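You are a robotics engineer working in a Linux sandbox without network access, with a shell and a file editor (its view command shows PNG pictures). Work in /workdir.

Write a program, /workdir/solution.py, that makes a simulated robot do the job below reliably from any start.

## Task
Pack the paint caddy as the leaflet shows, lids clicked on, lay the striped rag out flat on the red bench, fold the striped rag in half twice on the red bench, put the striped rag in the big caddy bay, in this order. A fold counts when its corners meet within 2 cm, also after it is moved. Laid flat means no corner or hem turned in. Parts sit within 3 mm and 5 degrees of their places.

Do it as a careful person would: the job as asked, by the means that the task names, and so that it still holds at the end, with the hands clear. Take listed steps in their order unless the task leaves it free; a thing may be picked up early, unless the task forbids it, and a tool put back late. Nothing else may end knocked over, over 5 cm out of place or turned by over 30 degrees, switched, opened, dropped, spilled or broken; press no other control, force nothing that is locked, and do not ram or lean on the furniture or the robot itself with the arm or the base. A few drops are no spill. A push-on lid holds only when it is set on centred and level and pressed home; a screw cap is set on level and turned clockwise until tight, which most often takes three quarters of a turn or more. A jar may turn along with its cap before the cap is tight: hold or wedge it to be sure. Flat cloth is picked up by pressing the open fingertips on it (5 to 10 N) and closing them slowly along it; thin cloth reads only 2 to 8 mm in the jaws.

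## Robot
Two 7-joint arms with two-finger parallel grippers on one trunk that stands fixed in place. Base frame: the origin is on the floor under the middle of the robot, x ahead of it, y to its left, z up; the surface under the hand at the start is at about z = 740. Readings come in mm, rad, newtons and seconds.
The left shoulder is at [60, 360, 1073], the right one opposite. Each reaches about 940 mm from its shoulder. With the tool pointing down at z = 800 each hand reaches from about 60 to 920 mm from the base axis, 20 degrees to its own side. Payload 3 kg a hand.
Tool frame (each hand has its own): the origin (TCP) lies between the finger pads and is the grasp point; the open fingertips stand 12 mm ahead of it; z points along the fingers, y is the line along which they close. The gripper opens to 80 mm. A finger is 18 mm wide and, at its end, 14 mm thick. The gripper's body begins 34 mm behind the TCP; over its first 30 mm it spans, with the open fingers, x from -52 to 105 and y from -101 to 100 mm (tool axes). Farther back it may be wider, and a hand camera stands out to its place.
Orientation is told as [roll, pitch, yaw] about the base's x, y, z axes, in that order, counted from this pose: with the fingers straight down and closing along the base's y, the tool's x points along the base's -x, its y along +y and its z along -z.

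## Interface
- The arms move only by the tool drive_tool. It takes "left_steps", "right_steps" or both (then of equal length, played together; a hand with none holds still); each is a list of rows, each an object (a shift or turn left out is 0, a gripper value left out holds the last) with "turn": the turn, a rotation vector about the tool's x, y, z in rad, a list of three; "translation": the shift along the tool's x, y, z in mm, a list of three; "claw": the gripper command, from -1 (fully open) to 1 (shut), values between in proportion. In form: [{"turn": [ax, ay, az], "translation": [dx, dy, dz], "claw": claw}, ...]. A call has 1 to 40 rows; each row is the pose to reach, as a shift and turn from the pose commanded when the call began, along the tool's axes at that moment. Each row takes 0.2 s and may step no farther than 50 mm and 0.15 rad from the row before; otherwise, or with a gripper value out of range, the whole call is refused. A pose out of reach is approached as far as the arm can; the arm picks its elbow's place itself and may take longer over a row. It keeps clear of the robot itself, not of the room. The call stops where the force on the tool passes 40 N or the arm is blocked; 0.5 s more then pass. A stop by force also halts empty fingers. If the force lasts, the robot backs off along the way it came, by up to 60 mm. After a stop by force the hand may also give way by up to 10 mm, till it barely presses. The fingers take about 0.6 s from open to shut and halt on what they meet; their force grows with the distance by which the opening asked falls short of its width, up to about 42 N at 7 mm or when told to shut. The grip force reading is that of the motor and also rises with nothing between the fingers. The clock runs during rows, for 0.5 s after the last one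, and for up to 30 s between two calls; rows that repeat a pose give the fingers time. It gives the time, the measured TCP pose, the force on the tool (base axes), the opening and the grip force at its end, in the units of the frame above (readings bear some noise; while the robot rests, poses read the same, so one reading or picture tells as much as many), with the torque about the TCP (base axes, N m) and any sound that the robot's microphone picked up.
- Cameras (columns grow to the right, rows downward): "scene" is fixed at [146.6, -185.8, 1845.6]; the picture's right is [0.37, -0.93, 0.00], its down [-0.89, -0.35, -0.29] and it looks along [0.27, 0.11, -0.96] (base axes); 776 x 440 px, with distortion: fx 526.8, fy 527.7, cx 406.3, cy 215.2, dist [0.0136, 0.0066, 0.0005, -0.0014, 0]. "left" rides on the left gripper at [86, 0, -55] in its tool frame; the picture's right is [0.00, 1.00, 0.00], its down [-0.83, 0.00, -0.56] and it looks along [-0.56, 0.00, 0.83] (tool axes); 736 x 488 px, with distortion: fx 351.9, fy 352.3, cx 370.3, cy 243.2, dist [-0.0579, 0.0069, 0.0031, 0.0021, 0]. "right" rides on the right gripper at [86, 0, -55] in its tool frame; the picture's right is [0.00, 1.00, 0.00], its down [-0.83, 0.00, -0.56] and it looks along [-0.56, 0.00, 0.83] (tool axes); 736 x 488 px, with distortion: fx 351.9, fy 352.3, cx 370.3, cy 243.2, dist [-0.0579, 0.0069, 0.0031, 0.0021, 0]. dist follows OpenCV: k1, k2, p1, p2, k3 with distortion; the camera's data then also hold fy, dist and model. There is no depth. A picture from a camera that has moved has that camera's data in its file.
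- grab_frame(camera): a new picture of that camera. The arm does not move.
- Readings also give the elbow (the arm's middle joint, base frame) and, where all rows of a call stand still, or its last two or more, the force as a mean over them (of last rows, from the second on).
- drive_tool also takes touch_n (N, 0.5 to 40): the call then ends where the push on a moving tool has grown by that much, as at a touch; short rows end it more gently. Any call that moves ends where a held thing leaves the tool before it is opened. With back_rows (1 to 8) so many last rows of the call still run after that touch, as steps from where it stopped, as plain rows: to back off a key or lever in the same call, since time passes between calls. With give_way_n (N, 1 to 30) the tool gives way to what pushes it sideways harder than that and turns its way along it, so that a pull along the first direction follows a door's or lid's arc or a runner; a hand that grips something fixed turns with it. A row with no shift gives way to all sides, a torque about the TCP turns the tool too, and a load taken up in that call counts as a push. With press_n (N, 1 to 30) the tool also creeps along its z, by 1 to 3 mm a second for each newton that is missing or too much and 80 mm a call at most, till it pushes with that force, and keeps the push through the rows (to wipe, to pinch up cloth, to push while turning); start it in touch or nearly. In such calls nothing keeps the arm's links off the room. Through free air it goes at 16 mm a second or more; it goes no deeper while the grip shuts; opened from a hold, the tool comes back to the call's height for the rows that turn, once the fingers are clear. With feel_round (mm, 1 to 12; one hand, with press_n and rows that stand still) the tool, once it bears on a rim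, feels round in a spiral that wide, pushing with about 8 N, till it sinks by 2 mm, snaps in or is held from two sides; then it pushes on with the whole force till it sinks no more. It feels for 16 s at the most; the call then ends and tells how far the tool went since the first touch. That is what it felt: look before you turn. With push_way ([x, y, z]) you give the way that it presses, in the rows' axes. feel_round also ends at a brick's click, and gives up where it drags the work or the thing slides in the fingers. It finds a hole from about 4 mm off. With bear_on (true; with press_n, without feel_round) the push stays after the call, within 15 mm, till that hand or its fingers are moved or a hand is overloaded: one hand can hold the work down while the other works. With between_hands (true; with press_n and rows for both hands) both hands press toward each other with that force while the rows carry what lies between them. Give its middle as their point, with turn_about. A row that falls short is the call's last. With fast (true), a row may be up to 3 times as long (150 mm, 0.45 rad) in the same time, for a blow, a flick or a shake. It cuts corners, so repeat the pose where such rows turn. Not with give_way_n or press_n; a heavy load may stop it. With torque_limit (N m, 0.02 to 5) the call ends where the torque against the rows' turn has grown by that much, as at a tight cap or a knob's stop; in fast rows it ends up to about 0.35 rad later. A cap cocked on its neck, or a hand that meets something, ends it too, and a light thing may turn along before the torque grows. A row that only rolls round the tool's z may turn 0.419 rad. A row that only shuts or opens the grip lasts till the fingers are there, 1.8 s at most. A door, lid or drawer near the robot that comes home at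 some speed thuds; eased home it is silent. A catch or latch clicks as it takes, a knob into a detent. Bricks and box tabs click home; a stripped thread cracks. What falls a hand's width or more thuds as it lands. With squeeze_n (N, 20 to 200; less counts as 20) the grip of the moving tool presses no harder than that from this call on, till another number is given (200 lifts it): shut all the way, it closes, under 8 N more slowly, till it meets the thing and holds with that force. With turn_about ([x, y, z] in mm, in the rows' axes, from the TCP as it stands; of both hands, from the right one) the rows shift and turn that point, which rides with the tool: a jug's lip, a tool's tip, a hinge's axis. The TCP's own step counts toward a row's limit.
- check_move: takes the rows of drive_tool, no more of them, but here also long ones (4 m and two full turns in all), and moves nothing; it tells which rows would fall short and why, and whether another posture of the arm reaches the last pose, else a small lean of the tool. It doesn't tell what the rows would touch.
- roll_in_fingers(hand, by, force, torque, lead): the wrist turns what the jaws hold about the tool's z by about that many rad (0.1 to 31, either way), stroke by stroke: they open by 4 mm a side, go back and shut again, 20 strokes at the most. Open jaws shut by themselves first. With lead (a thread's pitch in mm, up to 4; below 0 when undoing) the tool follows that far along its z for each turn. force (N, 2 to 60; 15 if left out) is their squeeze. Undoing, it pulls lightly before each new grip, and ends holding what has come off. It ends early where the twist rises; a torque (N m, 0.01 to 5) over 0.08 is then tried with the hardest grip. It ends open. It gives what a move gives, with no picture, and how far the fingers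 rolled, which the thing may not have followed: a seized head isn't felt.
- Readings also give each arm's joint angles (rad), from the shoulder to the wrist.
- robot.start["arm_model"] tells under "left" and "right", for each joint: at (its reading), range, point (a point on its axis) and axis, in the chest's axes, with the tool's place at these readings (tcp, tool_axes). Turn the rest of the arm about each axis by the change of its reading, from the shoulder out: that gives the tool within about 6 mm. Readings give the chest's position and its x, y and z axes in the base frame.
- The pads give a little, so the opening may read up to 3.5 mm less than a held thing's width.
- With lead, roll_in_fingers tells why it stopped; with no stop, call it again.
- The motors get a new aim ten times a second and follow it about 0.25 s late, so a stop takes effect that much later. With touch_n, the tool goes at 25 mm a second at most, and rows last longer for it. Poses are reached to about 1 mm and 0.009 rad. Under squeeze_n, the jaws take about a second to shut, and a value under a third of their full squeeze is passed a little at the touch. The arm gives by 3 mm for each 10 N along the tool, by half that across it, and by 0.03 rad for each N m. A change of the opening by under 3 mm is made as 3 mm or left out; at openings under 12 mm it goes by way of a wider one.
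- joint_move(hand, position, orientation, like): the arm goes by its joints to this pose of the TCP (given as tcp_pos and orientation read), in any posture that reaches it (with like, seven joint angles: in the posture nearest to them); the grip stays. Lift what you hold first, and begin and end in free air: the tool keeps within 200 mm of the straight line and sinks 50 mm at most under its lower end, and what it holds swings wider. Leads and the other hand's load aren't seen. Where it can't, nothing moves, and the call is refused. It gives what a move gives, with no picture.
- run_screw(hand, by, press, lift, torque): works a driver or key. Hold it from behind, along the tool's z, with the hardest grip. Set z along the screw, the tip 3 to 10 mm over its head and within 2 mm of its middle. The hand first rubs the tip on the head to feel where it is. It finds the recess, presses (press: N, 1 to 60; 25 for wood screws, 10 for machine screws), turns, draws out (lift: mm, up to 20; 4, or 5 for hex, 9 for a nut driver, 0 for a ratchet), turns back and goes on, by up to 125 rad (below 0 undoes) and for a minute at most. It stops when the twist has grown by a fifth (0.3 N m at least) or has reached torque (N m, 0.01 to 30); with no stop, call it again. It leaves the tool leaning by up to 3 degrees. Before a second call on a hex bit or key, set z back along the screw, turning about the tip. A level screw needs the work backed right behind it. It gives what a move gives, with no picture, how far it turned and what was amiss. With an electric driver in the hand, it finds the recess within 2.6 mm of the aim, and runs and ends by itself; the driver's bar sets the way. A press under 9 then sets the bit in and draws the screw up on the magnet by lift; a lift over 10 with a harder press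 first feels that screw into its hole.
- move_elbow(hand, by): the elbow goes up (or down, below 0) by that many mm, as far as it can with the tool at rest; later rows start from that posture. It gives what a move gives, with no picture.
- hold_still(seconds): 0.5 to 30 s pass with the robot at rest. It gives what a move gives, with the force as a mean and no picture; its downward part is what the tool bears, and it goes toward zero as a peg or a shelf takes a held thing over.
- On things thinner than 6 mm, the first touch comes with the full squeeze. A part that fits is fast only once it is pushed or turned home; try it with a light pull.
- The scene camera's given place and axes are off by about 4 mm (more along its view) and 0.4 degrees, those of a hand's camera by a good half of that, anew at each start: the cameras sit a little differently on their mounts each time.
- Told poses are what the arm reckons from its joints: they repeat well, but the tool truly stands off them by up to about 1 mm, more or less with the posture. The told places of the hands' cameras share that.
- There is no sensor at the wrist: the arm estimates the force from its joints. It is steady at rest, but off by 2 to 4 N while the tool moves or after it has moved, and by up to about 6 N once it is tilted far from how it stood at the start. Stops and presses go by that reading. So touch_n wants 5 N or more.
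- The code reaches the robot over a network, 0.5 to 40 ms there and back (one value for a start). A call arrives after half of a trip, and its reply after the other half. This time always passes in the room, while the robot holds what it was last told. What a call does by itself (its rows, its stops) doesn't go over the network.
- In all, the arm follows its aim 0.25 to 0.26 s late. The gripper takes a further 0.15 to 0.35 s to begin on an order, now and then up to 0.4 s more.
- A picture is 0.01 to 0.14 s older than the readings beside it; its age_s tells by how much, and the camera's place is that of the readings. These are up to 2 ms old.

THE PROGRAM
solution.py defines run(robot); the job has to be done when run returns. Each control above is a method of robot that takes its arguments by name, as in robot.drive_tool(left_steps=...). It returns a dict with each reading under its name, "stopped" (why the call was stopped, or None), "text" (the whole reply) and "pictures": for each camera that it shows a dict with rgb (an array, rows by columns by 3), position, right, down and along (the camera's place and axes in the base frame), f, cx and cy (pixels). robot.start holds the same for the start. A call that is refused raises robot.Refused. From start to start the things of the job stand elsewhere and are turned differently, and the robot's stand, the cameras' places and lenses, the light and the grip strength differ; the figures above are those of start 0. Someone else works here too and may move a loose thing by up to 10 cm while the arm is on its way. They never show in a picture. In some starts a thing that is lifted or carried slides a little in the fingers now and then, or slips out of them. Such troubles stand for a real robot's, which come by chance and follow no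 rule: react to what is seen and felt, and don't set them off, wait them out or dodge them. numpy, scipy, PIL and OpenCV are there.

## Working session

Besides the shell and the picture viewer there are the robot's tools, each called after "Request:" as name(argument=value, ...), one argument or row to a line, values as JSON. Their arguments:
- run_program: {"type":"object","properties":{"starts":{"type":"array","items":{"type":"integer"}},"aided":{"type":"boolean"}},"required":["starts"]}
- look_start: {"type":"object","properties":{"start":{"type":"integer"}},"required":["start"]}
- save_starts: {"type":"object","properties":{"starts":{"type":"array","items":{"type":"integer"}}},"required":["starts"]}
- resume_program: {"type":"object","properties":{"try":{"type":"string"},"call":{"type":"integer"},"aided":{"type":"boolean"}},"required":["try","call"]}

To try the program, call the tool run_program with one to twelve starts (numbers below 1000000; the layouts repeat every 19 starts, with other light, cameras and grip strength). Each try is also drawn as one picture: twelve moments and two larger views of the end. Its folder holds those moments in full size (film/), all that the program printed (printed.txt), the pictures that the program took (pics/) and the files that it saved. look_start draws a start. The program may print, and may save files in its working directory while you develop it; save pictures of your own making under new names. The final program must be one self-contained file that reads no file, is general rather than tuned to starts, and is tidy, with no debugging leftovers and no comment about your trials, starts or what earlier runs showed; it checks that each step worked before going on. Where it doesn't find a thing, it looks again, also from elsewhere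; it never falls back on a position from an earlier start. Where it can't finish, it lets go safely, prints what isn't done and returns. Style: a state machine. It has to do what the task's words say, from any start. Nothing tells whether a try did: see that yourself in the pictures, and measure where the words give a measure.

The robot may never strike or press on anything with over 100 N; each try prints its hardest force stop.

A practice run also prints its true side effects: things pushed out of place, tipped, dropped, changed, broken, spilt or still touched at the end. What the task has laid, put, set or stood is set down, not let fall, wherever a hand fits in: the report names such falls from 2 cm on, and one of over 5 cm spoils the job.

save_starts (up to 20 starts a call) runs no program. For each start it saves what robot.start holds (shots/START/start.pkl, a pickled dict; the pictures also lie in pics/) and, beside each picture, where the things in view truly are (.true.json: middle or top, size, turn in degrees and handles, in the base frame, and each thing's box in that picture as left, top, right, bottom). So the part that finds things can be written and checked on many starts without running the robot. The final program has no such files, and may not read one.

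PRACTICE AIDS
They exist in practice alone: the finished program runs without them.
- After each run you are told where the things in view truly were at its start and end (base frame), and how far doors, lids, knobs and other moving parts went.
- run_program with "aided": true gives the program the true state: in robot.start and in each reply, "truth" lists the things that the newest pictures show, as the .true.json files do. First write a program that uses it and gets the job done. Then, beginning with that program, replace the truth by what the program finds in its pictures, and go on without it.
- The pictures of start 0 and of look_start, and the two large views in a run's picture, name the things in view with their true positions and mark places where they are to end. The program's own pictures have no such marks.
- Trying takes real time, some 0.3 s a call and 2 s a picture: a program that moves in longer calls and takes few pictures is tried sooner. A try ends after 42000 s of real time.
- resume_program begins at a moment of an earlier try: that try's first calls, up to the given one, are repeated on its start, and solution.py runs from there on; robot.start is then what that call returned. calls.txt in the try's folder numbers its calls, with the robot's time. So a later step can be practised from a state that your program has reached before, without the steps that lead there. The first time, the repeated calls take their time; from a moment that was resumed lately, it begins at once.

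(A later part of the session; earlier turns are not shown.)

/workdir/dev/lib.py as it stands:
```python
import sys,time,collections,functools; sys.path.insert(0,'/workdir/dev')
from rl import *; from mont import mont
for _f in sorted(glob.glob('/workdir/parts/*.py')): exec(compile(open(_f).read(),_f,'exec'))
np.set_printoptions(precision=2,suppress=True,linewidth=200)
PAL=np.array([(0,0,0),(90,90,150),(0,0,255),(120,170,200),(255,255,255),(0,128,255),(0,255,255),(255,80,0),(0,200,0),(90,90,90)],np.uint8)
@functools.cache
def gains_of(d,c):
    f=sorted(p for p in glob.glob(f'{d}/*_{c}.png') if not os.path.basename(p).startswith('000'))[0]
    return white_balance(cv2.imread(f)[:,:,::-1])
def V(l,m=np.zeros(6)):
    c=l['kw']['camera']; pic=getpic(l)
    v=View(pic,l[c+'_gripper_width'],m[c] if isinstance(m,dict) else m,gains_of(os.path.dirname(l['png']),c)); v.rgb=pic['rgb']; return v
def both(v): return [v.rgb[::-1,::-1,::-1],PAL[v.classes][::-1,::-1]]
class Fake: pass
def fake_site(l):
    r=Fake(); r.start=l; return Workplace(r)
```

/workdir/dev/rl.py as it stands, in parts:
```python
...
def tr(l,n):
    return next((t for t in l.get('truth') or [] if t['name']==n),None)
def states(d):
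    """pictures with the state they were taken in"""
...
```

```bash
cd /workdir; sed -n 1,345p parts/40_pack.py
```

```text
# ---------------------------------------------------------------- packing the caddy

PARTS = [(kind, paint) for kind in SIZES for paint in PAINTS] + [("brush", None)]
GRIP_POINT = {"pot": np.array([0, 0, 16.0]), "lid": np.array([0, 0, 6.5]), "brush": np.array([-22, 0, 7.5])}
GRIP_WIDTH = {"pot": 52.0, "lid": 58.0, "brush": 16.0}
OPEN_WIDTH = {"pot": JAW, "lid": JAW, "brush": 44.0}
LEANS = (0.0, 0.1, -0.1, 0.2, -0.2, 0.3, -0.3, 0.4, -0.4, 0.5)
SPIRAL = [(0, 0), (0, 0), (1.8, 0), (-1.8, 0), (0, 1.8), (0, -1.8), (3.5, 0), (-3.5, 0)]


def title(name):
    return " ".join(word for word in name[::-1] if word)


def tool_for(load, middle, yaw, axis=UP):
    """The tool's pose that brings a held thing's middle to a place, and its axis to a direction."""
    axes = attitude(yaw)
    now = axes @ load.axes[:, 2]
    axes = turned(unit(np.cross(now, axis)) * math.acos(np.clip(now @ axis, -1, 1))) @ axes
    return middle - axes @ load.middle, axes


def on_its_side(kind, paint, middle, yaw):
    return Thing(kind, paint, middle, turned(UP * yaw) @ turned([0, math.pi / 2, 0]))


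class Packer:
    """The states that put pots, lids and brush into the caddy, in the leaflet's order."""

    def __init__(self, site):
        self.site, self.arms = site, site.arms
        self.name = self.hand = self.load = None
        self.surveys = 0
        self.doubtful = set()
        self.tried = []

    # -- finding things

    def spot(self, views, name, middle, reach):
        """A thing that stands as it should, near this place in some pictures."""
        kind, paint = name
        if kind == "brush":
            z = self.site.ground(middle) if reach < 200 else BENCH_Z
            pose, score = find_pattern(views, BRUSH_PATTERN, z + 14, middle, reach)
            return Thing(kind, paint, at(pose, z + 8), turned(UP * pose[2])) if score > 0.45 else None
        best, top, z = None, 0.5 if kind == "pot" else 0.62, BENCH_Z + 0.7 * SIZES[kind][1]
        for view, xy in [(view, xy) for view in views for xy in paint_spots(view, paint, z, middle, reach)]:
            if not self.site.on_bench(xy, -10) or best and norm(best.middle[:2] - xy) < 25:
                continue
            fits, ground = {}, self.site.ground(xy)
            for shape, (_, height) in SIZES.items():
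                guess = view.onto(view.project(at(xy, z)), ground + 0.7 * height)[0]
                guess = Thing(shape, paint, at(guess, ground + height / 2))
                whole = [v for v in views if v is view or (v.classes_at(guess.outline()) != HIDDEN).mean() > 0.9]
                likeness = Likeness(whole, guess, 66, 2.0)
                thing, score = likeness.fit(guess, shifts(8, *LEVEL), 4)
                fits[shape] = score / len(whole), likeness.quality(thing), thing
            score, quality, thing = fits[kind]
            if score >= max(fit[0] for fit in fits.values()) and quality > top:
                best, top = thing, quality
        return best

    def hide_packed(self, view):
        for name in self.site.packed:
            view.hide(self.site.goal(name).outline())
        for x, _ in HOLES.values():
            view.hide(placed(self.site.caddy, [at(xy, CADDY_TOP) for xy in patch(x - 25, x + 25, -48, -26, 2, 2)]))
        return view

    def survey(self):
        site = self.site
        views = site.overview(self.surveys) + site.overview(self.surveys + 1)
        self.surveys += 2
        if not site.find_furniture(views):
            raise Setback("the bench, the caddy or the leaflet is not to be seen")
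        wanted = [name for name in PARTS if name not in site.packed]
        site.things = {name: thing for name in wanted if (thing := self.spot(views, name, site.bench, 700))}
        self.doubtful |= set(wanted) - set(site.things)
        site.map_bench(views)
        for hand in HANDS[::-1]:
            if hand not in site.mounts:
                site.calibrate_camera(hand)
        return State.CHOOSE

    def choose(self):
        site = self.site
        left = [name for name in PARTS if name not in site.packed]
        if not left:
            return State.CHECK_CADDY
        step = [name for name in left if name[0] == left[0][0]]

        def order(name):
            if name in self.doubtful:
                return -1.0
            if 0.0 not in self.leans_at_goal(name):
                return 0.0
            return norm(site.things[name].middle - SHOULDER["right"])

        self.name = min(step, key=order)
        return State.SEARCH if self.name in self.doubtful else State.PICK

    def search(self):
        """Find a thing that was dropped or lost from sight, however it lies."""
        site, (kind, paint) = self.site, self.name
        views = [self.hide_packed(view) for view in site.overview(self.surveys)]
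        self.surveys += 1
        others = [thing for name, thing in site.things.items() if name != self.name and name not in self.doubtful]
        seeds = []
        for view in views:
            for thing in others:
                view.hide(thing.outline())
            if kind == "brush":
                pose, score = find_pattern([view], BRUSH_PATTERN, BENCH_Z + 28, site.bench, 700)
                seeds.append((score, pose[:2]))
                continue
            for xy in paint_spots(view, paint, BENCH_Z + 28, site.bench, 700):
                disc = Grid(xy, 32, 2.0).level(BENCH_Z + 28)
                if site.on_bench(xy, -5):
                    seeds.append((np.mean(view.classes_at(disc) == PAINTS[paint]), xy))
        for _, xy in sorted(seeds, key=lambda seed: -seed[0])[:2]:
            hand = min(HANDS, key=lambda h: abs(stretch(h, at(xy, BENCH_Z)) - 380))
            outward = bearing(xy - SHOULDER[hand][:2])
            views = [self.hide_packed(site.look_at(hand, at(xy, BENCH_Z + 28), 290, attitude(outward, pitch, roll)))
                     for pitch, roll in ((0.75, 0.5), (0.75, -0.5), (0.05, 0.0))]
            for view in views:
                for thing in others:
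                    view.hide(thing.outline())
            thing = self.brush_as_it_lies(views, xy) if kind == "brush" else self.round_as_it_lies(views, xy)
            if thing:
                site.things[self.name] = thing
                self.doubtful.discard(self.name)
                goal = site.goal(self.name)
                if kind == "brush" and self.in_slot(thing):
                    return State.TRIM_BRUSH
                if kind == "pot" and norm(thing.middle - goal.middle) < 4 and thing.tilt < 0.1:
                    return self.packed()
                return State.NUDGE if norm(self.off_the_wall(thing)) > 10 and len(self.tried) < 6 else State.PICK
        raise Setback(f"the {title(self.name)} is not to be seen")

    def round_as_it_lies(self, views, xy):
        kind, paint = self.name
        (radius, height), ground = SIZES[kind], self.site.ground(xy)
        standing = Thing(kind, paint, at(xy, ground + height / 2))
        guesses = [standing] + [on_its_side(kind, paint, at(xy, ground + radius), k * math.pi / 4) for k in range(8)]
        if kind == "pot":
            guesses.append(standing.moved(np.zeros(3), [math.pi, 0, 0]))
        likeness = Likeness(views, standing, 85, 2.5)
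        thing, _ = max((likeness.fit(guess, shifts(12, *np.eye(3)) + turns(0.3, *np.eye(3)), 3) for guess in guesses),
                       key=lambda fit: fit[1])
        likeness = Likeness(views, thing, 56, 1.2)
        thing, _ = likeness.fit(thing, shifts(3, *np.eye(3)) + turns(0.08, *np.eye(3)), 3)
        if likeness.quality(thing) < 0.55:
            return None
        axis = thing.axes[:, 2] * (-1 if kind == "lid" and thing.axes[2, 2] < 0 else 1)
        tilt = math.acos(np.clip(axis[2], -1, 1))
        resting = round(tilt / (math.pi / 2)) * math.pi / 2
        tilt = resting if abs(tilt - resting) < 0.15 else tilt
        return Thing(kind, paint, thing.middle, turned(UP * bearing(axis)) @ turned([0, tilt, 0]))

    @staticmethod
    def brush_as_it_lies(views, xy):
        def score(change):
            trial = thing.moved(change[:3], change[3:])
            return sum(weight * table[view.classes_at(trial.middle + np.column_stack(
                [points, np.full(len(points), 6.0)]) @ trial.axes.T)].mean()
                       for view in views for points, table, weight in BRUSH_PATTERN)

        (pose, _), z = max(((find_pattern(views, BRUSH_PATTERN, z + 6, xy, 60), z)
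                            for z in BENCH_Z + np.arange(8, 90, 12)), key=lambda found: found[0][1])
        thing = Thing("brush", None, at(pose, z), turned(UP * pose[2]))
        change, top = climb(score, np.zeros(6), shifts(6, *np.eye(3)) + turns(0.12, UP, thing.axes[:, 1]), 4)
        whole = len(views) * sum(weight for _, _, weight in BRUSH_PATTERN)
        return thing.moved(change[:3], change[3:]) if top > 0.45 * whole else None

    def in_slot(self, brush):
        goal = self.site.goal(brush.name)
        off = (brush.middle - goal.middle) @ goal.axes
        return abs(off[1]) < 9 and abs(off[2]) < 6 and brush.axes[:, 0] @ goal.axes[:, 0] > 0.985

    def off_the_wall(self, thing):
        """The shift that makes room for the fingers round a thing that has fallen into the big bay."""
        caddy = self.site.caddy
        if self.site.ground(thing.middle) != CADDY_FLOOR or thing.kind == "pot" and thing.tilt < 0.7:
            return np.zeros(3)
        local, free = within(caddy, thing.middle[:2]) - BAY_MIDDLE, BAY_HALF - (70, 82)
        return at(placed(caddy, BAY_MIDDLE + np.clip(local, -free, free)) - thing.middle[:2], 0)

    def nudge(self):
        """Slide a thing under the fingertips away from the walls of the big bay."""
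        site, arms, thing = self.site, self.arms, self.site.things[self.name]
        axes = attitude(site.caddy[2], 0.0, -0.2)
        place = at(thing.middle, thing.outline()[:, 2].max()) - TIP * axes[:, 2]
        self.tried.append(("right", place, axes))
        self.doubtful.add(self.name)
        site.go("right", site.lifted(place + 10 * UP, axes, 0), axes, opening=0)
        if not arms.move("right", at(place, CADDY_FLOOR + 16), touch_n=5):
            raise Setback(f"the {title(self.name)} is not under the fingers")
        arms.move("right", arms.aim["right"][0] + self.off_the_wall(thing), speed=30, press_n=5)
        arms.move("right", arms.aim["right"][0] + 60 * UP)
        return State.SEARCH

    # -- planning grips

    def leans_at_goal(self, name):
        """The leans of the right hand with which it can put a thing in its place."""
        goal = self.site.goal(name)
        place = goal.middle + goal.axes @ GRIP_POINT[name[0]]
        leans = [lean for lean in LEANS if all(
            in_reach("right", place + UP * rise, attitude(self.site.caddy[2], lean)) for rise in (0, 40, 90))]
        return [lean for lean in leans if abs(lean - leans[0]) < 0.11]

    def best_grip(self, hand, thing, leans, spare=0.0):
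        """The clearest pose in which a hand can take a thing, leaning by one of these angles."""
        points = self.site.obstacles(thing.name)
        points = np.vstack([points[np.linalg.norm((points - thing.middle)[:, :2], axis=1) < 260], np.zeros(3)])
        opening, best, top = OPEN_WIDTH[thing.kind], None, -np.inf
        spins = (0.0,) if thing.kind == "brush" else np.arange(32) * math.pi / 16
        for lean in leans:
            for spin in spins:
                axes = thing.axes @ attitude(spin, lean)
                place = thing.middle + thing.axes @ (GRIP_POINT[thing.kind] * (abs(lean) < 1))
                rise = self.site.ground(thing.middle) + 2 - lowest_of_hand(place, axes, opening)
                if thing.middle[2] > self.site.ground(thing.middle) and rise > 0:
                    place = place + UP * rise
                if axes[2, 2] > -0.45 or rise > 9 and thing.middle[2] > self.site.ground(thing.middle):
                    continue
                if not (in_reach(hand, place, axes, spare) and in_reach(hand, place + 90 * UP, axes)):
                    continue
                room = clearance(place, axes, opening, points)
                merit = min(room, 12) - 30 * abs(lean) - 3 * abs(angles(hand, place, axes)[0][0])
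                merit -= 8 * sum(h == hand and norm(p - place) < 25 and norm(turn_between(a, axes)) < 0.4
                                 for h, p, a in self.tried)
                if merit > top and (room > 0 or thing.tilt < 0.7 or abs(lean) > 1):
                    best, top = (place, axes), merit
        return best

    def plan(self, thing):
        """Which hand takes a thing and how, and whether it can go straight to its place from there."""
        failures = sum(hand == "right" and norm(place - thing.middle) < 45 for hand, place, _ in self.tried)
        nearer = sorted(HANDS, key=lambda hand: stretch(hand, thing.middle))
        if thing.tilt < 0.7 and thing.middle[1] < 260 and (failures < 2 or nearer[0] == "right"):
            grip = self.best_grip("right", thing, self.leans_at_goal(thing.name), 15)
            if grip:
                return "right", grip, True
        reverse = Thing(thing.kind, thing.paint, thing.middle - 44 * thing.axes[:, 0], thing.axes @ turned(UP * math.pi))
        ways = [(thing, LEANS), (thing, (-0.55, -0.65)), (thing, (-1.57, -1.3, -1.1, -2.1, -2.5, -2.6))]
        for shape, leans in [(thing, LEANS), (reverse, LEANS)] if thing.kind == "brush" else ways:
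            for hand in nearer:
                grip = self.best_grip(hand, shape, leans)
                if grip and (grip[1][2, 2] < -0.9 or self.arms.allows(hand, self.site.way(hand, *grip))):
                    return hand, grip, False
        raise Setback(f"the {title(thing.name)} is out of reach")

    # -- taking and carrying

    def pick(self):
        site, arms, name = self.site, self.arms, self.name
        kind = name[0]
        for _ in range(5):
            thing = site.things[name]
            hand, (place, axes), direct = self.plan(thing)
            rise = thing.outline()[:, 2].max() + 16 + TIP - place[2] + (45 if kind == "brush" else 0)
            self.tried.append((hand, place, axes))
            site.go(hand, site.lifted(place + UP * rise, axes, OPEN_WIDTH[kind]), axes, opening=OPEN_WIDTH[kind])
            seen = self.see_again(hand, thing)
            if seen is None:
                self.tried.pop()
                self.look_around(hand, thing)
                continue
            site.things[name] = seen
            turn = seen.axes @ thing.axes.T
            place, axes = seen.middle + turn @ (place - thing.middle), turn @ axes
            arms.move(hand, site.lifted(at(place, seen.outline()[:, 2].max() + 4 + TIP), axes, OPEN_WIDTH[kind]), axes)
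            if arms.move(hand, place, touch_n=9) and arms.place(hand)[2] > place[2] + 4:
                raise Setback(f"the fingers met something on their way to the {title(name)}")
            if not self.between_fingers(hand, seen):
                self.look_around(hand, seen)
                continue
            arms.jaws([hand], [GRIP_WIDTH[kind] + 4, max(GRIP_WIDTH[kind] - 10, 0)])
            self.hand, self.load = hand, seen.held(*arms.pose(hand))
            self.load.middle[1] -= (self.load.middle + self.load.axes @ GRIP_POINT[kind])[1]
            self.check_grip()
            self.tried.pop()
            del site.things[name]
            return {"pot": State.SEAT_POT, "lid": State.FIT_LID, "brush": State.LAY_BRUSH}[kind] if direct else State.SET_DOWN
        raise Setback(f"the {title(name)} was not where it had been seen")

    def see_again(self, hand, thing):
        """The thing as a close picture shows it, if it still lies about where it did."""
        view = self.site.look(hand)
        if thing.kind == "brush":
            z, yaw = thing.middle[2], bearing(thing.axes[:, 0])
            pose, score = match_pattern([view], BRUSH_PATTERN, z + 6, thing.middle, 12,
                                        yaw + np.radians(np.arange(-5, 5.1, 0.5)), 1.0)
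            if thing.tilt > 0.06:
                return thing if score > 0.2 else None
            pose, _, agreement = fit_edges(view, pose, BRUSH_EDGES + [0, 0, z, 0, 0])
            seen = Thing("brush", None, at(pose, z), turned(UP * pose[2]))
            return seen if score > 0.45 and agreement > 0.6 and norm(seen.middle - thing.middle) < 11 else None
        likeness = Likeness([view], thing, 62, 1.6)
        seen, _ = likeness.fit(thing, shifts(4, *LEVEL), 2)
        seen, agreement = seen.snapped(view, shifts(1, *LEVEL))
        sure = likeness.quality(seen) > 0.45 and agreement > 0.35
        return seen if sure and norm(seen.middle - thing.middle) < 14 else None

    def between_fingers(self, hand, thing):
        view = self.site.look(hand)
        if thing.kind == "brush":
            handle = thing.middle + np.outer(np.linspace(-70, -10, 12), thing.axes[:, 0]) + 5 * UP
            ferrule = view.classes_at(thing.middle + np.outer([29, 32, 35], thing.axes[:, 0]) + 7 * UP)
            return (view.classes_at(handle) == RED).mean() > 0.4 or (ferrule == WHITE).any() or fit_edges(
                view, np.array([*thing.middle[:2], bearing(thing.axes[:, 0])]),
                BRUSH_EDGES + [0, 0, thing.middle[2], 0, 0])[1][1] > 10
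        seen, agreement = thing.snapped(view, shifts(1, *LEVEL))
        return agreement > 0.3 and norm(seen.middle - thing.middle) < 4.5

    def look_around(self, hand, thing):
        """Rise and look for a thing that is no longer where it was."""
        outward = bearing(thing.middle - SHOULDER[hand])
        view = self.site.look_at(hand, thing.middle + at(40 * heading(outward), 0), 370, attitude(outward, 0.2))
        seen = self.spot([self.hide_packed(view)], thing.name, thing.middle, 150)
        if seen is None:
            raise Setback(f"the {title(thing.name)} is no longer where it was")
        self.site.things[thing.name] = seen

    def holding(self):
        return self.load is not None and -5 < self.arms.width(self.hand) - GRIP_WIDTH[self.load.kind] < 5

    def check_grip(self):
        if not self.holding():
            raise Setback(f"the {title(self.name)} is not in the fingers")

    def see_load(self, view):
        """Note from a picture how a pot or lid sits in the fingers; it may have slid."""
        self.check_grip()
        place, axes = self.arms.pose(self.hand)
        thing = self.load.carried(place, axes)
        if thing.kind == "brush":
            return thing
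        freedoms = shifts(1, *axes.T) + turns(0.02, axes[:, 1])
        seen, agreement = thing.snapped(view, freedoms)
        if agreement < 0.7 or norm(seen.middle - thing.middle) > 6:
            steps = shifts(4, axes[:, 0], axes[:, 2], view.axes[2]) + turns(0.1, axes[:, 1])
```

```bash
cd /workdir; sed -n 345,600p parts/40_pack.py; cat dev/mont.py
```

```text
            steps = shifts(4, axes[:, 0], axes[:, 2], view.axes[2]) + turns(0.1, axes[:, 1])
            likeness = Likeness([view], thing, 72, 1.5)
            guesses = [likeness.fit(thing.moved(slide * axes[:, 2], np.zeros(3)), steps, 3)[0] for slide in (0, 10, 20)]
            guesses += [thing.moved(*np.split(sign * 1.5 * step, 2)) for step in steps for sign in (-1, 1)]
            seen, agreement = max([(seen, agreement)] + [guess.snapped(view, freedoms) for guess in guesses],
                                  key=lambda fit: fit[1] + likeness.quality(fit[0]))
        level, level_agreement = thing.snapped(view, shifts(1, *LEVEL))
        if level_agreement > agreement - 0.08:
            seen, agreement = level, level_agreement
        if agreement > 0.45:
            self.load = seen.held(place, axes)
        return self.load.carried(place, axes)

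    def release(self, rise):
        place = self.arms.aim[self.hand][0]
        self.arms.jaws([self.hand], [min(self.arms.width(self.hand) + (8 if self.name[0] == "brush" else 20), JAW)])
        self.load = None
        self.arms.move(self.hand, place + UP * rise)

    def resting_poses(self):
        """Free places on the bench, the best first, where the held thing can be put for its next grip."""
        site, hand, load = self.site, self.hand, self.load
        grid, kind = site.grid, load.kind
        free = site.bare.copy()
        if hand == "left":
            seen = site.look("right").classes_at(grid.level(BENCH_Z))
            in_sight = ndimage.distance_transform_edt(ndimage.binary_closing(np.isin(seen, BARE))) * grid.cell
        else:
            in_sight = np.zeros(free.shape)
        for thing in site.things.values():
            free[tuple(np.round((thing.outline()[:, :2] - grid.origin) / grid.cell).astype(int).T)] = False
        room = ndimage.distance_transform_edt(free & (site.beside_caddy(grid.xy) > 6)) * grid.cell
        spans = {h: stretch(h, grid.level(BENCH_Z + 20)) for h in HANDS}
        merit = np.minimum(room, 140 if kind == "brush" else 77) + 0.4 * np.minimum(in_sight, 40) - 0.05 * abs(spans["right"] - 450)
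        for _, place, _ in self.tried:
            merit -= 30 * (np.linalg.norm(grid.xy - place[:2], axis=2) < 50)
        merit[(room < 42) | (spans[hand] > WRIST_FAR + 30) | (site.beside_leaflet(grid.xy) < 110)] = -np.inf
        upright = load.axes[2, 2] < -0.7
        while merit.max() > -np.inf:
            xy = grid.xy[np.unravel_index(merit.argmax(), merit.shape)]
            merit[np.linalg.norm(grid.xy - xy, axis=2) < 25] = -np.inf
            for yaw in (0.0, -0.6, 0.6, -1.2, 1.2, -1.8, 1.8, -2.4, 2.4, 3.1):
                if upright:
                    height = BRUSH_THICK if kind == "brush" else SIZES[kind][1]
                    place, axes = tool_for(load, at(xy, BENCH_Z + height / 2), yaw)
                else:
                    axis = unit(at(attitude(yaw) @ load.axes[:, 2], 0))
                    place, axes = tool_for(load, at(xy, BENCH_Z + SIZES[kind][0]), yaw, axis)
                thing = load.carried(place, axes)
                if not (in_reach(hand, place, axes, 10) and in_reach(hand, place + 90 * UP, axes)
                        and grid.read(room, thing.outline()).min() > 10
                        and clearance(place, axes, OPEN_WIDTH[kind], site.obstacles()) > 6):
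                    continue
                if upright:
                    if xy[1] < 250 and self.best_grip("right", thing, self.leans_at_goal(thing.name), 25):
                        yield place, axes
                    if kind != "brush":
                        break
                elif any(stretch(h, thing.middle) < 520 and thing.axes[:2, 2] @ unit(xy - SHOULDER[h][:2]) > 0.85
                         and self.best_grip(h, thing, (-0.55,), 25) for h in HANDS):
                    yield place, axes

    def set_down(self):
        """Put the held thing on the bench, where it can be gripped as its place in the caddy needs."""
        site, arms, hand = self.site, self.arms, self.hand
        for place, axes in self.resting_poses():
            self.tried.append((hand, place, axes))
            aim = self.load.carried(place, axes)
            site.go(hand, place + 34 * UP, axes, self.load)
            self.see_load(site.look(hand))
            place, axes = tool_for(self.load, aim.middle, bearing(axes[:, 1]) - math.pi / 2, aim.axes[:, 2])
            above = arms.aim[hand][0]
            touched = arms.travel({hand: [(above, axes), (at(above, place[2] - 12), axes)]}, speed=15, touch_n=6)
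            if touched and arms.place(hand)[2] < place[2] + 5 * len(self.tried) ** 2:
                self.tried.pop()
                site.things[self.name] = aim
                self.release(aim.outline()[:, 2].max() + 15 + TIP - arms.place(hand)[2])
                return State.PICK
            raise Setback(f"the {title(self.name)} did not come to rest on the bench")
        raise Setback(f"there is no room to set the {title(self.name)} down")

    # -- putting things in their places

    def bring_over(self, rise, offset=(0, 0)):
        """Hold the thing this high over its place, as a close picture shows both; gives the pose that seats it."""
        site, arms = self.site, self.arms

        def seat():
            goal = site.goal(self.name)
            skew = bearing(FINGERS_DOWN @ self.load.axes[:, 0]) if self.name[0] == "brush" else 0.0
            return tool_for(self.load, goal.middle + goal.axes @ at(offset, 0), site.caddy[2] - skew)

        unmoved = False
        for _ in range(4):
            place, axes = seat()
            if norm((place - arms.aim["right"][0])[:2]) > 8:
                site.go("right", place + UP * rise, axes, self.load)
            else:
                arms.travel({"right": [(at(arms.aim["right"][0], place[2] + rise), axes), (place + UP * rise, axes)]})
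            view = site.look("right")
            if site.confirm_caddy(view, self.see_load(view)) or unmoved:
                return seat()
            unmoved = self.find_caddy_again() < 2.5
        raise Setback("the caddy is not where it had been seen")

    def find_caddy_again(self):
        """Rise over the big bay to see the whole caddy; tells how far it has moved."""
        site, before = self.site, self.site.caddy
        place = at(placed(before, (-20, 70)), BENCH_Z + 330)
        place[0] = np.clip(place[0] + 40, 450, 640)
        self.arms.travel({"right": self.arms.route("right", place, self.arms.aim["right"][1], BENCH_Z + 170)})
        view = site.look("right")
        if self.load:
            view.hide(self.load.carried(*self.arms.pose("right")).outline())
        for name in site.packed:
            view.hide(site.goal(name).outline())
        pose, score = find_pattern([view], CADDY_PATTERN, CADDY_TOP, before, 160)
        if score < 0.3:
            raise Setback("the caddy is not to be seen")
        pose = fit_edges(view, pose, CADDY_EDGES)[0]
        moved = norm((pose - before) * (1, 1, 150))
        if moved > 2.5:
            site.caddy = pose
        return moved

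    def lower(self, place, axes, start, touch):
        """Line up over a pose and go down till something is felt; tells how far above the pose that was."""
        arms = self.arms
        for height in (start + 2, start):
            here, aim = arms.place("right"), arms.aim["right"][0]
            if height > start or norm((place - here)[:2]) > 0.7:
                arms.move("right", at(aim + place - here, place[2] + height), axes)
        arms.move("right", at(arms.aim["right"][0], place[2] - 8), touch_n=touch)
        self.check_grip()
        return arms.place("right")[2] - place[2]

    def seat_pot(self):
        for attempt, offset in enumerate(SPIRAL):
            if attempt == 2:
                self.find_caddy_again()
            place, axes = self.bring_over(44, offset)
            if self.lower(place, axes, 35, 8) < 6:
                self.release(60)
                if not self.is_in_place(self.site.look("right"), self.name):
                    self.doubtful.add(self.name)
                    raise Setback(f"the {title(self.name)} does not show in its hole")
                return self.packed()
        raise Setback(f"the {title(self.name)} does not go into its hole")

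    def fit_lid(self):
        arms = self.arms
        arms.heard = ""
        for attempt, offset in enumerate(SPIRAL):
            if attempt == 2:
                self.find_caddy_again()
            place, axes = self.bring_over(24, offset)
            above = self.lower(place, axes, 16, 6)
            if above < -6:
                raise Setback(f"there is no pot under the {title(self.name)}")
            for force in (16, 30) if above < 6.5 else ():
                if not self.clicked():
                    arms.jaws(["right"], [None] * 3, press_n=force)
            if self.clicked():
                state = self.packed()
                self.release(40)
                return state
        raise Setback(f"the {title(self.name)} does not click on")

    def clicked(self):
        return "snap" in self.arms.heard or "click" in self.arms.heard

    def lay_brush(self):
        """The fingers are wider than the slot, so they let go with their tips at its rim."""
        place, axes = self.bring_over(38)
        rim = CADDY_TOP + 0.5 - lowest_of_hand(place, axes, GRIP_WIDTH["brush"])
        self.lower(place + UP * (rim + 8), axes, 2, 6)
        self.release(50)
        return State.TRIM_BRUSH

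    def trim_brush(self):
        """Measure how the brush lies in its slot, and slide it to its place under a fingertip."""
        site, arms = self.site, self.arms
        site.things.pop(self.name, None)
        self.doubtful.add(self.name)
        for _ in range(6):
            goal = site.goal(self.name)
            view = site.look_at("right", goal.middle + goal.axes @ (25, 15, 0), 270, attitude(site.caddy[2], 0.5))
            if not site.confirm_caddy(view):
                self.find_caddy_again()
                continue
            pose, score = match_pattern([view], BRUSH_PATTERN, goal.middle[2] + 6, goal.middle, 36,
                                        site.caddy[2] + np.radians(np.arange(-8, 8.1, 0.5)), 1.0)
            pose, _, agreement = fit_edges(view, pose, BRUSH_EDGES + [0, 0, goal.middle[2], 0, 0])
            off, skew = within(site.caddy, pose[:2]) - SLOT_MIDDLE, wrap(pose[2] - site.caddy[2])
            if score < 0.6 or agreement < 0.4 or abs(off[1]) > 9:
                raise Setback("the brush does not lie in its slot")
            if norm(off) < 1.9 and abs(skew) < math.radians(2.5):
                return self.packed()
            lengthwise = abs(off[0]) > max(abs(off[1]), 40 * abs(skew))
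            spot = 42.0 if lengthwise or abs(off[1] + 42 * skew) > 0.6 * abs(off[1] - 68 * skew) else -68.0
            shift = goal.axes @ ((-off[0], 0, 0) if lengthwise else (0, -off[1] - spot * skew, 0))
            axes = attitude(site.caddy[2], self.leans_at_goal(("lid", "green" if spot < 0 else "yellow"))[0])
            place = at(placed(pose, (spot, 0)), CADDY_TOP) - TIP * axes[:, 2]
            site.go("right", place + 14 * UP, axes, opening=0)
            arms.move("right", place - 8 * UP, touch_n=5)
            arms.move("right", arms.aim["right"][0] + shift + 0.4 * unit(shift), speed=10, press_n=5)
            arms.move("right", arms.aim["right"][0] + 50 * UP)
        raise Setback("the brush does not come to its place")

    def is_in_place(self, view, name):
        goal = self.site.goal(name)
        seen, agreement = goal.snapped(view, shifts(1, *LEVEL), CADDY_TOP + 2)
        return agreement > 0.35 and norm(seen.middle - goal.middle) < 3.5

    def packed(self):
        self.site.packed.add(self.name)
        self.site.things.pop(self.name, None)
        self.doubtful.discard(self.name)
        self.tried.clear()
        return State.CHOOSE

    def check_caddy(self):
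        site = self.site
        view = site.look_at("right", at(placed(site.caddy, (30, -60)), CADDY_TOP), 340, attitude(site.caddy[2], 0.45))
        if not site.confirm_caddy(view):
            raise Setback("the caddy has moved")
        amiss = {("lid", paint) for paint in PAINTS if not self.is_in_place(view, ("lid", paint))}
        if amiss:
            raise Setback("not seen in place: " + ", ".join(map(title, amiss)))
        return State.READ_RAG

    def recover(self):
        """After a setback: put down what is still held, else rise clear and look at everything anew."""
        if self.holding():
            self.arms.move(self.hand, self.arms.aim[self.hand][0] + 25 * UP)
            return State.SET_DOWN
        if self.load is not None:
            self.doubtful.add(self.name)
            self.load = None
        self.site.retreat()
        return State.SURVEY

    def let_go(self):
        """Lower what is still held till it rests on something, and open the fingers."""
        if self.holding():
            self.arms.move(self.hand, at(self.arms.aim[self.hand][0], BENCH_Z), touch_n=6)
            self.release(70)
import sys,cv2,numpy as np,os
def mont(files,out,cols=2,scale=1.0,rot=False):
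    ims=[]
    for f in files:
        im=cv2.imread(f) if isinstance(f,str) else f
        if rot: im=im[::-1,::-1].copy()
        im=cv2.resize(im,None,fx=scale,fy=scale,interpolation=cv2.INTER_AREA if scale<1 else cv2.INTER_CUBIC)
        if isinstance(f,str): cv2.putText(im,'/'.join(f.split('/')[1:2]+f.split('/')[-1:])[:-4],(4,14),0,0.45,(0,255,255),1)
        ims.append(im)
    h=max(i.shape[0] for i in ims);w=max(i.shape[1] for i in ims)
    ims=[cv2.copyMakeBorder(i,0,h-i.shape[0],0,w-i.shape[1],0) for i in ims]
    while len(ims)%cols: ims.append(ims[0]*0)
    cv2.imwrite(out,np.vstack([np.hstack(ims[k:k+cols]) for k in range(0,len(ims),cols)]))
if __name__=='__main__':
    a=sys.argv[1:]
    mont(a[4:],a[0],int(a[1]),float(a[2]),a[3]=='r')
```

```bash
cd /workdir/dev; cat > /tmp/a.py <<'E'
import sys; sys.path.insert(0,'/workdir/dev')
from lib import *
ims=[]
for s in (78,91):
    S=states(f'/workdir/runs/032_start{s}')
    tags=[]
    for st,l in S:
        if st.startswith('SEARCH') and st not in tags: tags.append(st)
    for t in tags:
        L=[l for st,l in S if st==t]
        print(s,t,[(l['n'],l['kw']['camera'][0]) for l in L],{k:v for k,v in tr(L[-1],'yellow sample pot').items() if k not in('name','box','size')})
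    L=[l for st,l in S if st==tags[0 if s==78 else 3]]
    ims+=[cv2.imread(l['png'])[::-1,::-1] for l in L]+[np.zeros((488,736,3),np.uint8)]*(6-len(L))
cv2.imwrite('/workdir/view/o.png',cv2.resize(np.vstack([np.hstack(ims[i:i+3]) for i in range(0,12,3)]),None,fx=.7,fy=.7,interpolation=cv2.INTER_AREA))
E
python3 /tmp/a.py | cut -c1-260
```

```text
78 SEARCH ('pot', 'yellow') 556 [(97, 'l'), (98, 'r')] {'centre': [674.0, 406.0, 766.0], 'yaw': 67.0, 'tilt': 90, 'foot_top_z': [733.0, 799.0]}
78 SEARCH ('pot', 'yellow') 594 [(106, 'l'), (107, 'r')] {'centre': [674.0, 406.0, 766.0], 'yaw': 67.0, 'tilt': 90, 'foot_top_z': [733.0, 799.0]}
78 SEARCH ('pot', 'yellow') 631 [(115, 'l'), (116, 'r')] {'centre': [674.0, 406.0, 766.0], 'yaw': 67.0, 'tilt': 90, 'foot_top_z': [733.0, 799.0]}
78 SEARCH ('pot', 'yellow') 667 [(124, 'l'), (125, 'r')] {'centre': [674.0, 406.0, 766.0], 'yaw': 67.0, 'tilt': 90, 'foot_top_z': [733.0, 799.0]}
78 SEARCH ('pot', 'yellow') 704 [(133, 'l'), (134, 'r')] {'centre': [674.0, 406.0, 766.0], 'yaw': 67.0, 'tilt': 90, 'foot_top_z': [733.0, 799.0]}
78 SEARCH ('pot', 'yellow') 740 [(142, 'l'), (143, 'r')] {'centre': [674.0, 406.0, 766.0], 'yaw': 67.0, 'tilt': 90, 'foot_top_z': [733.0, 799.0]}
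78 SEARCH ('pot', 'yellow') 775 [(151, 'l'), (152, 'r'), (154, 'r'), (156, 'r'), (158, 'r')] {'centre': [674.0, 406.0, 766.0], 'yaw': 67.0, 'tilt': 90, 'foot_top_z': [733.0, 799.0]}
78 SEARCH ('pot', 'yellow') 851 [(166, 'l'), (167, 'r')] {'centre': [674.0, 406.0, 766.0], 'yaw': 67.0, 'tilt': 90, 'foot_top_z': [733.0, 799.0]}
78 SEARCH ('pot', 'yellow') 887 [(175, 'l'), (176, 'r')] {'centre': [674.0, 406.0, 766.0], 'yaw': 67.0, 'tilt': 90, 'foot_top_z': [733.0, 799.0]}
78 SEARCH ('pot', 'yellow') 925 [(184, 'l'), (185, 'r')] {'centre': [674.0, 406.0, 766.0], 'yaw': 67.0, 'tilt': 90, 'foot_top_z': [733.0, 799.0]}
78 SEARCH ('pot', 'yellow') 963 [(193, 'l'), (194, 'r'), (196, 'r'), (198, 'r'), (200, 'r')] {'centre': [674.0, 406.0, 766.0], 'yaw': 67.0, 'tilt': 90, 'foot_top_z': [733.0, 799.0]}
78 SEARCH ('pot', 'yellow') 1035 [(209, 'l'), (210, 'r'), (212, 'r'), (214, 'r'), (216, 'r')] {'centre': [674.0, 406.0, 766.0], 'yaw': 67.0, 'tilt': 90, 'foot_top_z': [733.0, 799.0]}
78 SEARCH ('pot', 'yellow') 1099 [(224, 'l'), (225, 'r')] {'centre': [674.0, 406.0, 766.0], 'yaw': 67.0, 'tilt': 90, 'foot_top_z': [733.0, 799.0]}
78 SEARCH ('pot', 'yellow') 1131 [(233, 'l'), (234, 'r')] {'centre': [674.0, 406.0, 766.0], 'yaw': 67.0, 'tilt': 90, 'foot_top_z': [733.0, 799.0]}
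78 SEARCH ('pot', 'yellow') 1161 [(242, 'l'), (243, 'r'), (245, 'r'), (247, 'r'), (249, 'r')] {'centre': [674.0, 406.0, 766.0], 'yaw': 67.0, 'tilt': 90, 'foot_top_z': [733.0, 799.0]}
78 SEARCH ('pot', 'yellow') 1228 [(257, 'l'), (258, 'r')] {'centre': [674.0, 406.0, 766.0], 'yaw': 67.0, 'tilt': 90, 'foot_top_z': [733.0, 799.0]}
78 SEARCH ('pot', 'yellow') 1262 [(266, 'l'), (267, 'r')] {'centre': [674.0, 406.0, 766.0], 'yaw': 67.0, 'tilt': 90, 'foot_top_z': [733.0, 799.0]}
78 SEARCH ('pot', 'yellow') 1302 [(275, 'l'), (276, 'r')] {'centre': [674.0, 406.0, 766.0], 'yaw': 67.0, 'tilt': 90, 'foot_top_z': [733.0, 799.0]}
78 SEARCH ('pot', 'yellow') 1339 [(284, 'l'), (285, 'r')] {'centre': [674.0, 406.0, 766.0], 'yaw': 67.0, 'tilt': 90, 'foot_top_z': [733.0, 799.0]}
78 SEARCH ('pot', 'yellow') 1377 [(293, 'l'), (294, 'r')] {'centre': [674.0, 406.0, 766.0], 'yaw': 67.0, 'tilt': 90, 'foot_top_z': [733.0, 799.0]}
78 SEARCH ('pot', 'yellow') 1412 [(302, 'l'), (303, 'r')] {'centre': [674.0, 406.0, 766.0], 'yaw': 67.0, 'tilt': 90, 'foot_top_z': [733.0, 799.0]}
78 SEARCH ('pot', 'yellow') 1446 [(311, 'l'), (312, 'r')] {'centre': [674.0, 406.0, 766.0], 'yaw': 67.0, 'tilt': 90, 'foot_top_z': [733.0, 799.0]}
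91 SEARCH ('pot', 'orange') 186 [(32, 'l'), (33, 'r'), (35, 'l'), (37, 'l'), (39, 'l')] {'centre': [487.0, 220.0, 771.0], 'yaw': 29.0, 'tilt': 0, 'foot_top_z': [740.0, 802.0]}
91 SEARCH ('pot', 'yellow') 429 [(80, 'l'), (81, 'r'), (83, 'r'), (85, 'r'), (87, 'r')] {'centre': [680.0, -175.0, 772.0], 'yaw': 78.0, 'tilt': 90, 'foot_top_z': [735.0, 809.0]}
91 SEARCH ('pot', 'yellow') 510 [(93, 'l'), (94, 'r'), (96, 'r'), (98, 'r'), (100, 'r')] {'centre': [675.0, -160.0, 772.0], 'yaw': 78.0, 'tilt': 90, 'foot_top_z': [743.0, 801.0]}
91 SEARCH ('pot', 'yellow') 584 [(106, 'l'), (107, 'r')] {'centre': [673.0, -151.0, 772.0], 'yaw': -101.0, 'tilt': 90, 'foot_top_z': [741.0, 803.0]}
91 SEARCH ('pot', 'yellow') 620 [(115, 'l'), (116, 'r')] {'centre': [673.0, -151.0, 772.0], 'yaw': -101.0, 'tilt': 90, 'foot_top_z': [741.0, 803.0]}
91 SEARCH ('pot', 'yellow') 660 [(124, 'l'), (125, 'r')] {'centre': [673.0, -151.0, 772.0], 'yaw': -101.0, 'tilt': 90, 'foot_top_z': [741.0, 803.0]}
91 SEARCH ('pot', 'yellow') 701 [(133, 'l'), (134, 'r')] {'centre': [673.0, -151.0, 772.0], 'yaw': -101.0, 'tilt': 90, 'foot_top_z': [741.0, 803.0]}
91 SEARCH ('pot', 'yellow') 745 [(142, 'l'), (143, 'r')] {'centre': [673.0, -151.0, 772.0], 'yaw': -101.0, 'tilt': 90, 'foot_top_z': [741.0, 803.0]}
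91 SEARCH ('pot', 'yellow') 784 [(151, 'l'), (152, 'r')] {'centre': [673.0, -151.0, 772.0], 'yaw': -101.0, 'tilt': 90, 'foot_top_z': [741.0, 803.0]}
91 SEARCH ('pot', 'yellow') 827 [(160, 'l'), (161, 'r')] {'centre': [673.0, -151.0, 772.0], 'yaw': -101.0, 'tilt': 90, 'foot_top_z': [741.0, 803.0]}
91 SEARCH ('pot', 'yellow') 861 [(169, 'l'), (170, 'r')] {'centre': [673.0, -151.0, 772.0], 'yaw': -101.0, 'tilt': 90, 'foot_top_z': [741.0, 803.0]}
91 SEARCH ('pot', 'yellow') 901 [(178, 'l'), (179, 'r')] {'centre': [673.0, -151.0, 772.0], 'yaw': -101.0, 'tilt': 90, 'foot_top_z': [741.0, 803.0]}
91 SEARCH ('pot', 'yellow') 944 [(187, 'l'), (188, 'r')] {'centre': [673.0, -151.0, 772.0], 'yaw': -101.0, 'tilt': 90, 'foot_top_z': [741.0, 803.0]}
91 SEARCH ('pot', 'yellow') 986 [(196, 'l'), (197, 'r')] {'centre': [673.0, -151.0, 772.0], 'yaw': -101.0, 'tilt': 90, 'foot_top_z': [741.0, 803.0]}
91 SEARCH ('pot', 'yellow') 1023 [(205, 'l'), (206, 'r')] {'centre': [673.0, -151.0, 772.0], 'yaw': -101.0, 'tilt': 90, 'foot_top_z': [741.0, 803.0]}
91 SEARCH ('pot', 'yellow') 1061 [(214, 'l'), (215, 'r')] {'centre': [673.0, -151.0, 772.0], 'yaw': -101.0, 'tilt': 90, 'foot_top_z': [741.0, 803.0]}
91 SEARCH ('pot', 'yellow') 1094 [(223, 'l'), (224, 'r')] {'centre': [673.0, -151.0, 772.0], 'yaw': -101.0, 'tilt': 90, 'foot_top_z': [741.0, 803.0]}
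91 SEARCH ('pot', 'yellow') 1129 [(232, 'l'), (233, 'r')] {'centre': [673.0, -151.0, 772.0], 'yaw': -101.0, 'tilt': 90, 'foot_top_z': [741.0, 803.0]}
91 SEARCH ('pot', 'yellow') 1164 [(241, 'l'), (242, 'r')] {'centre': [673.0, -151.0, 772.0], 'yaw': -101.0, 'tilt': 90, 'foot_top_z': [741.0, 803.0]}
91 SEARCH ('pot', 'yellow') 1197 [(250, 'l'), (251, 'r')] {'centre': [673.0, -151.0, 772.0], 'yaw': -101.0, 'tilt': 90, 'foot_top_z': [741.0, 803.0]}
91 SEARCH ('pot', 'yellow') 1231 [(259, 'l'), (260, 'r')] {'centre': [673.0, -151.0, 772.0], 'yaw': -101.0, 'tilt': 90, 'foot_top_z': [741.0, 803.0]}
91 SEARCH ('pot', 'yellow') 1266 [(268, 'l'), (269, 'r')] {'centre': [673.0, -151.0, 772.0], 'yaw': -101.0, 'tilt': 90, 'foot_top_z': [741.0, 803.0]}
91 SEARCH ('pot', 'yellow') 1301 [(277, 'l'), (278, 'r')] {'centre': [673.0, -151.0, 772.0], 'yaw': -101.0, 'tilt': 90, 'foot_top_z': [741.0, 803.0]}
91 SEARCH ('pot', 'yellow') 1339 [(286, 'l'), (287, 'r')] {'centre': [673.0, -151.0, 772.0], 'yaw': -101.0, 'tilt': 90, 'foot_top_z': [741.0, 803.0]}
91 SEARCH ('pot', 'yellow') 1380 [(295, 'l'), (296, 'r')] {'centre': [673.0, -151.0, 772.0], 'yaw': -101.0, 'tilt': 90, 'foot_top_z': [741.0, 803.0]}
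```

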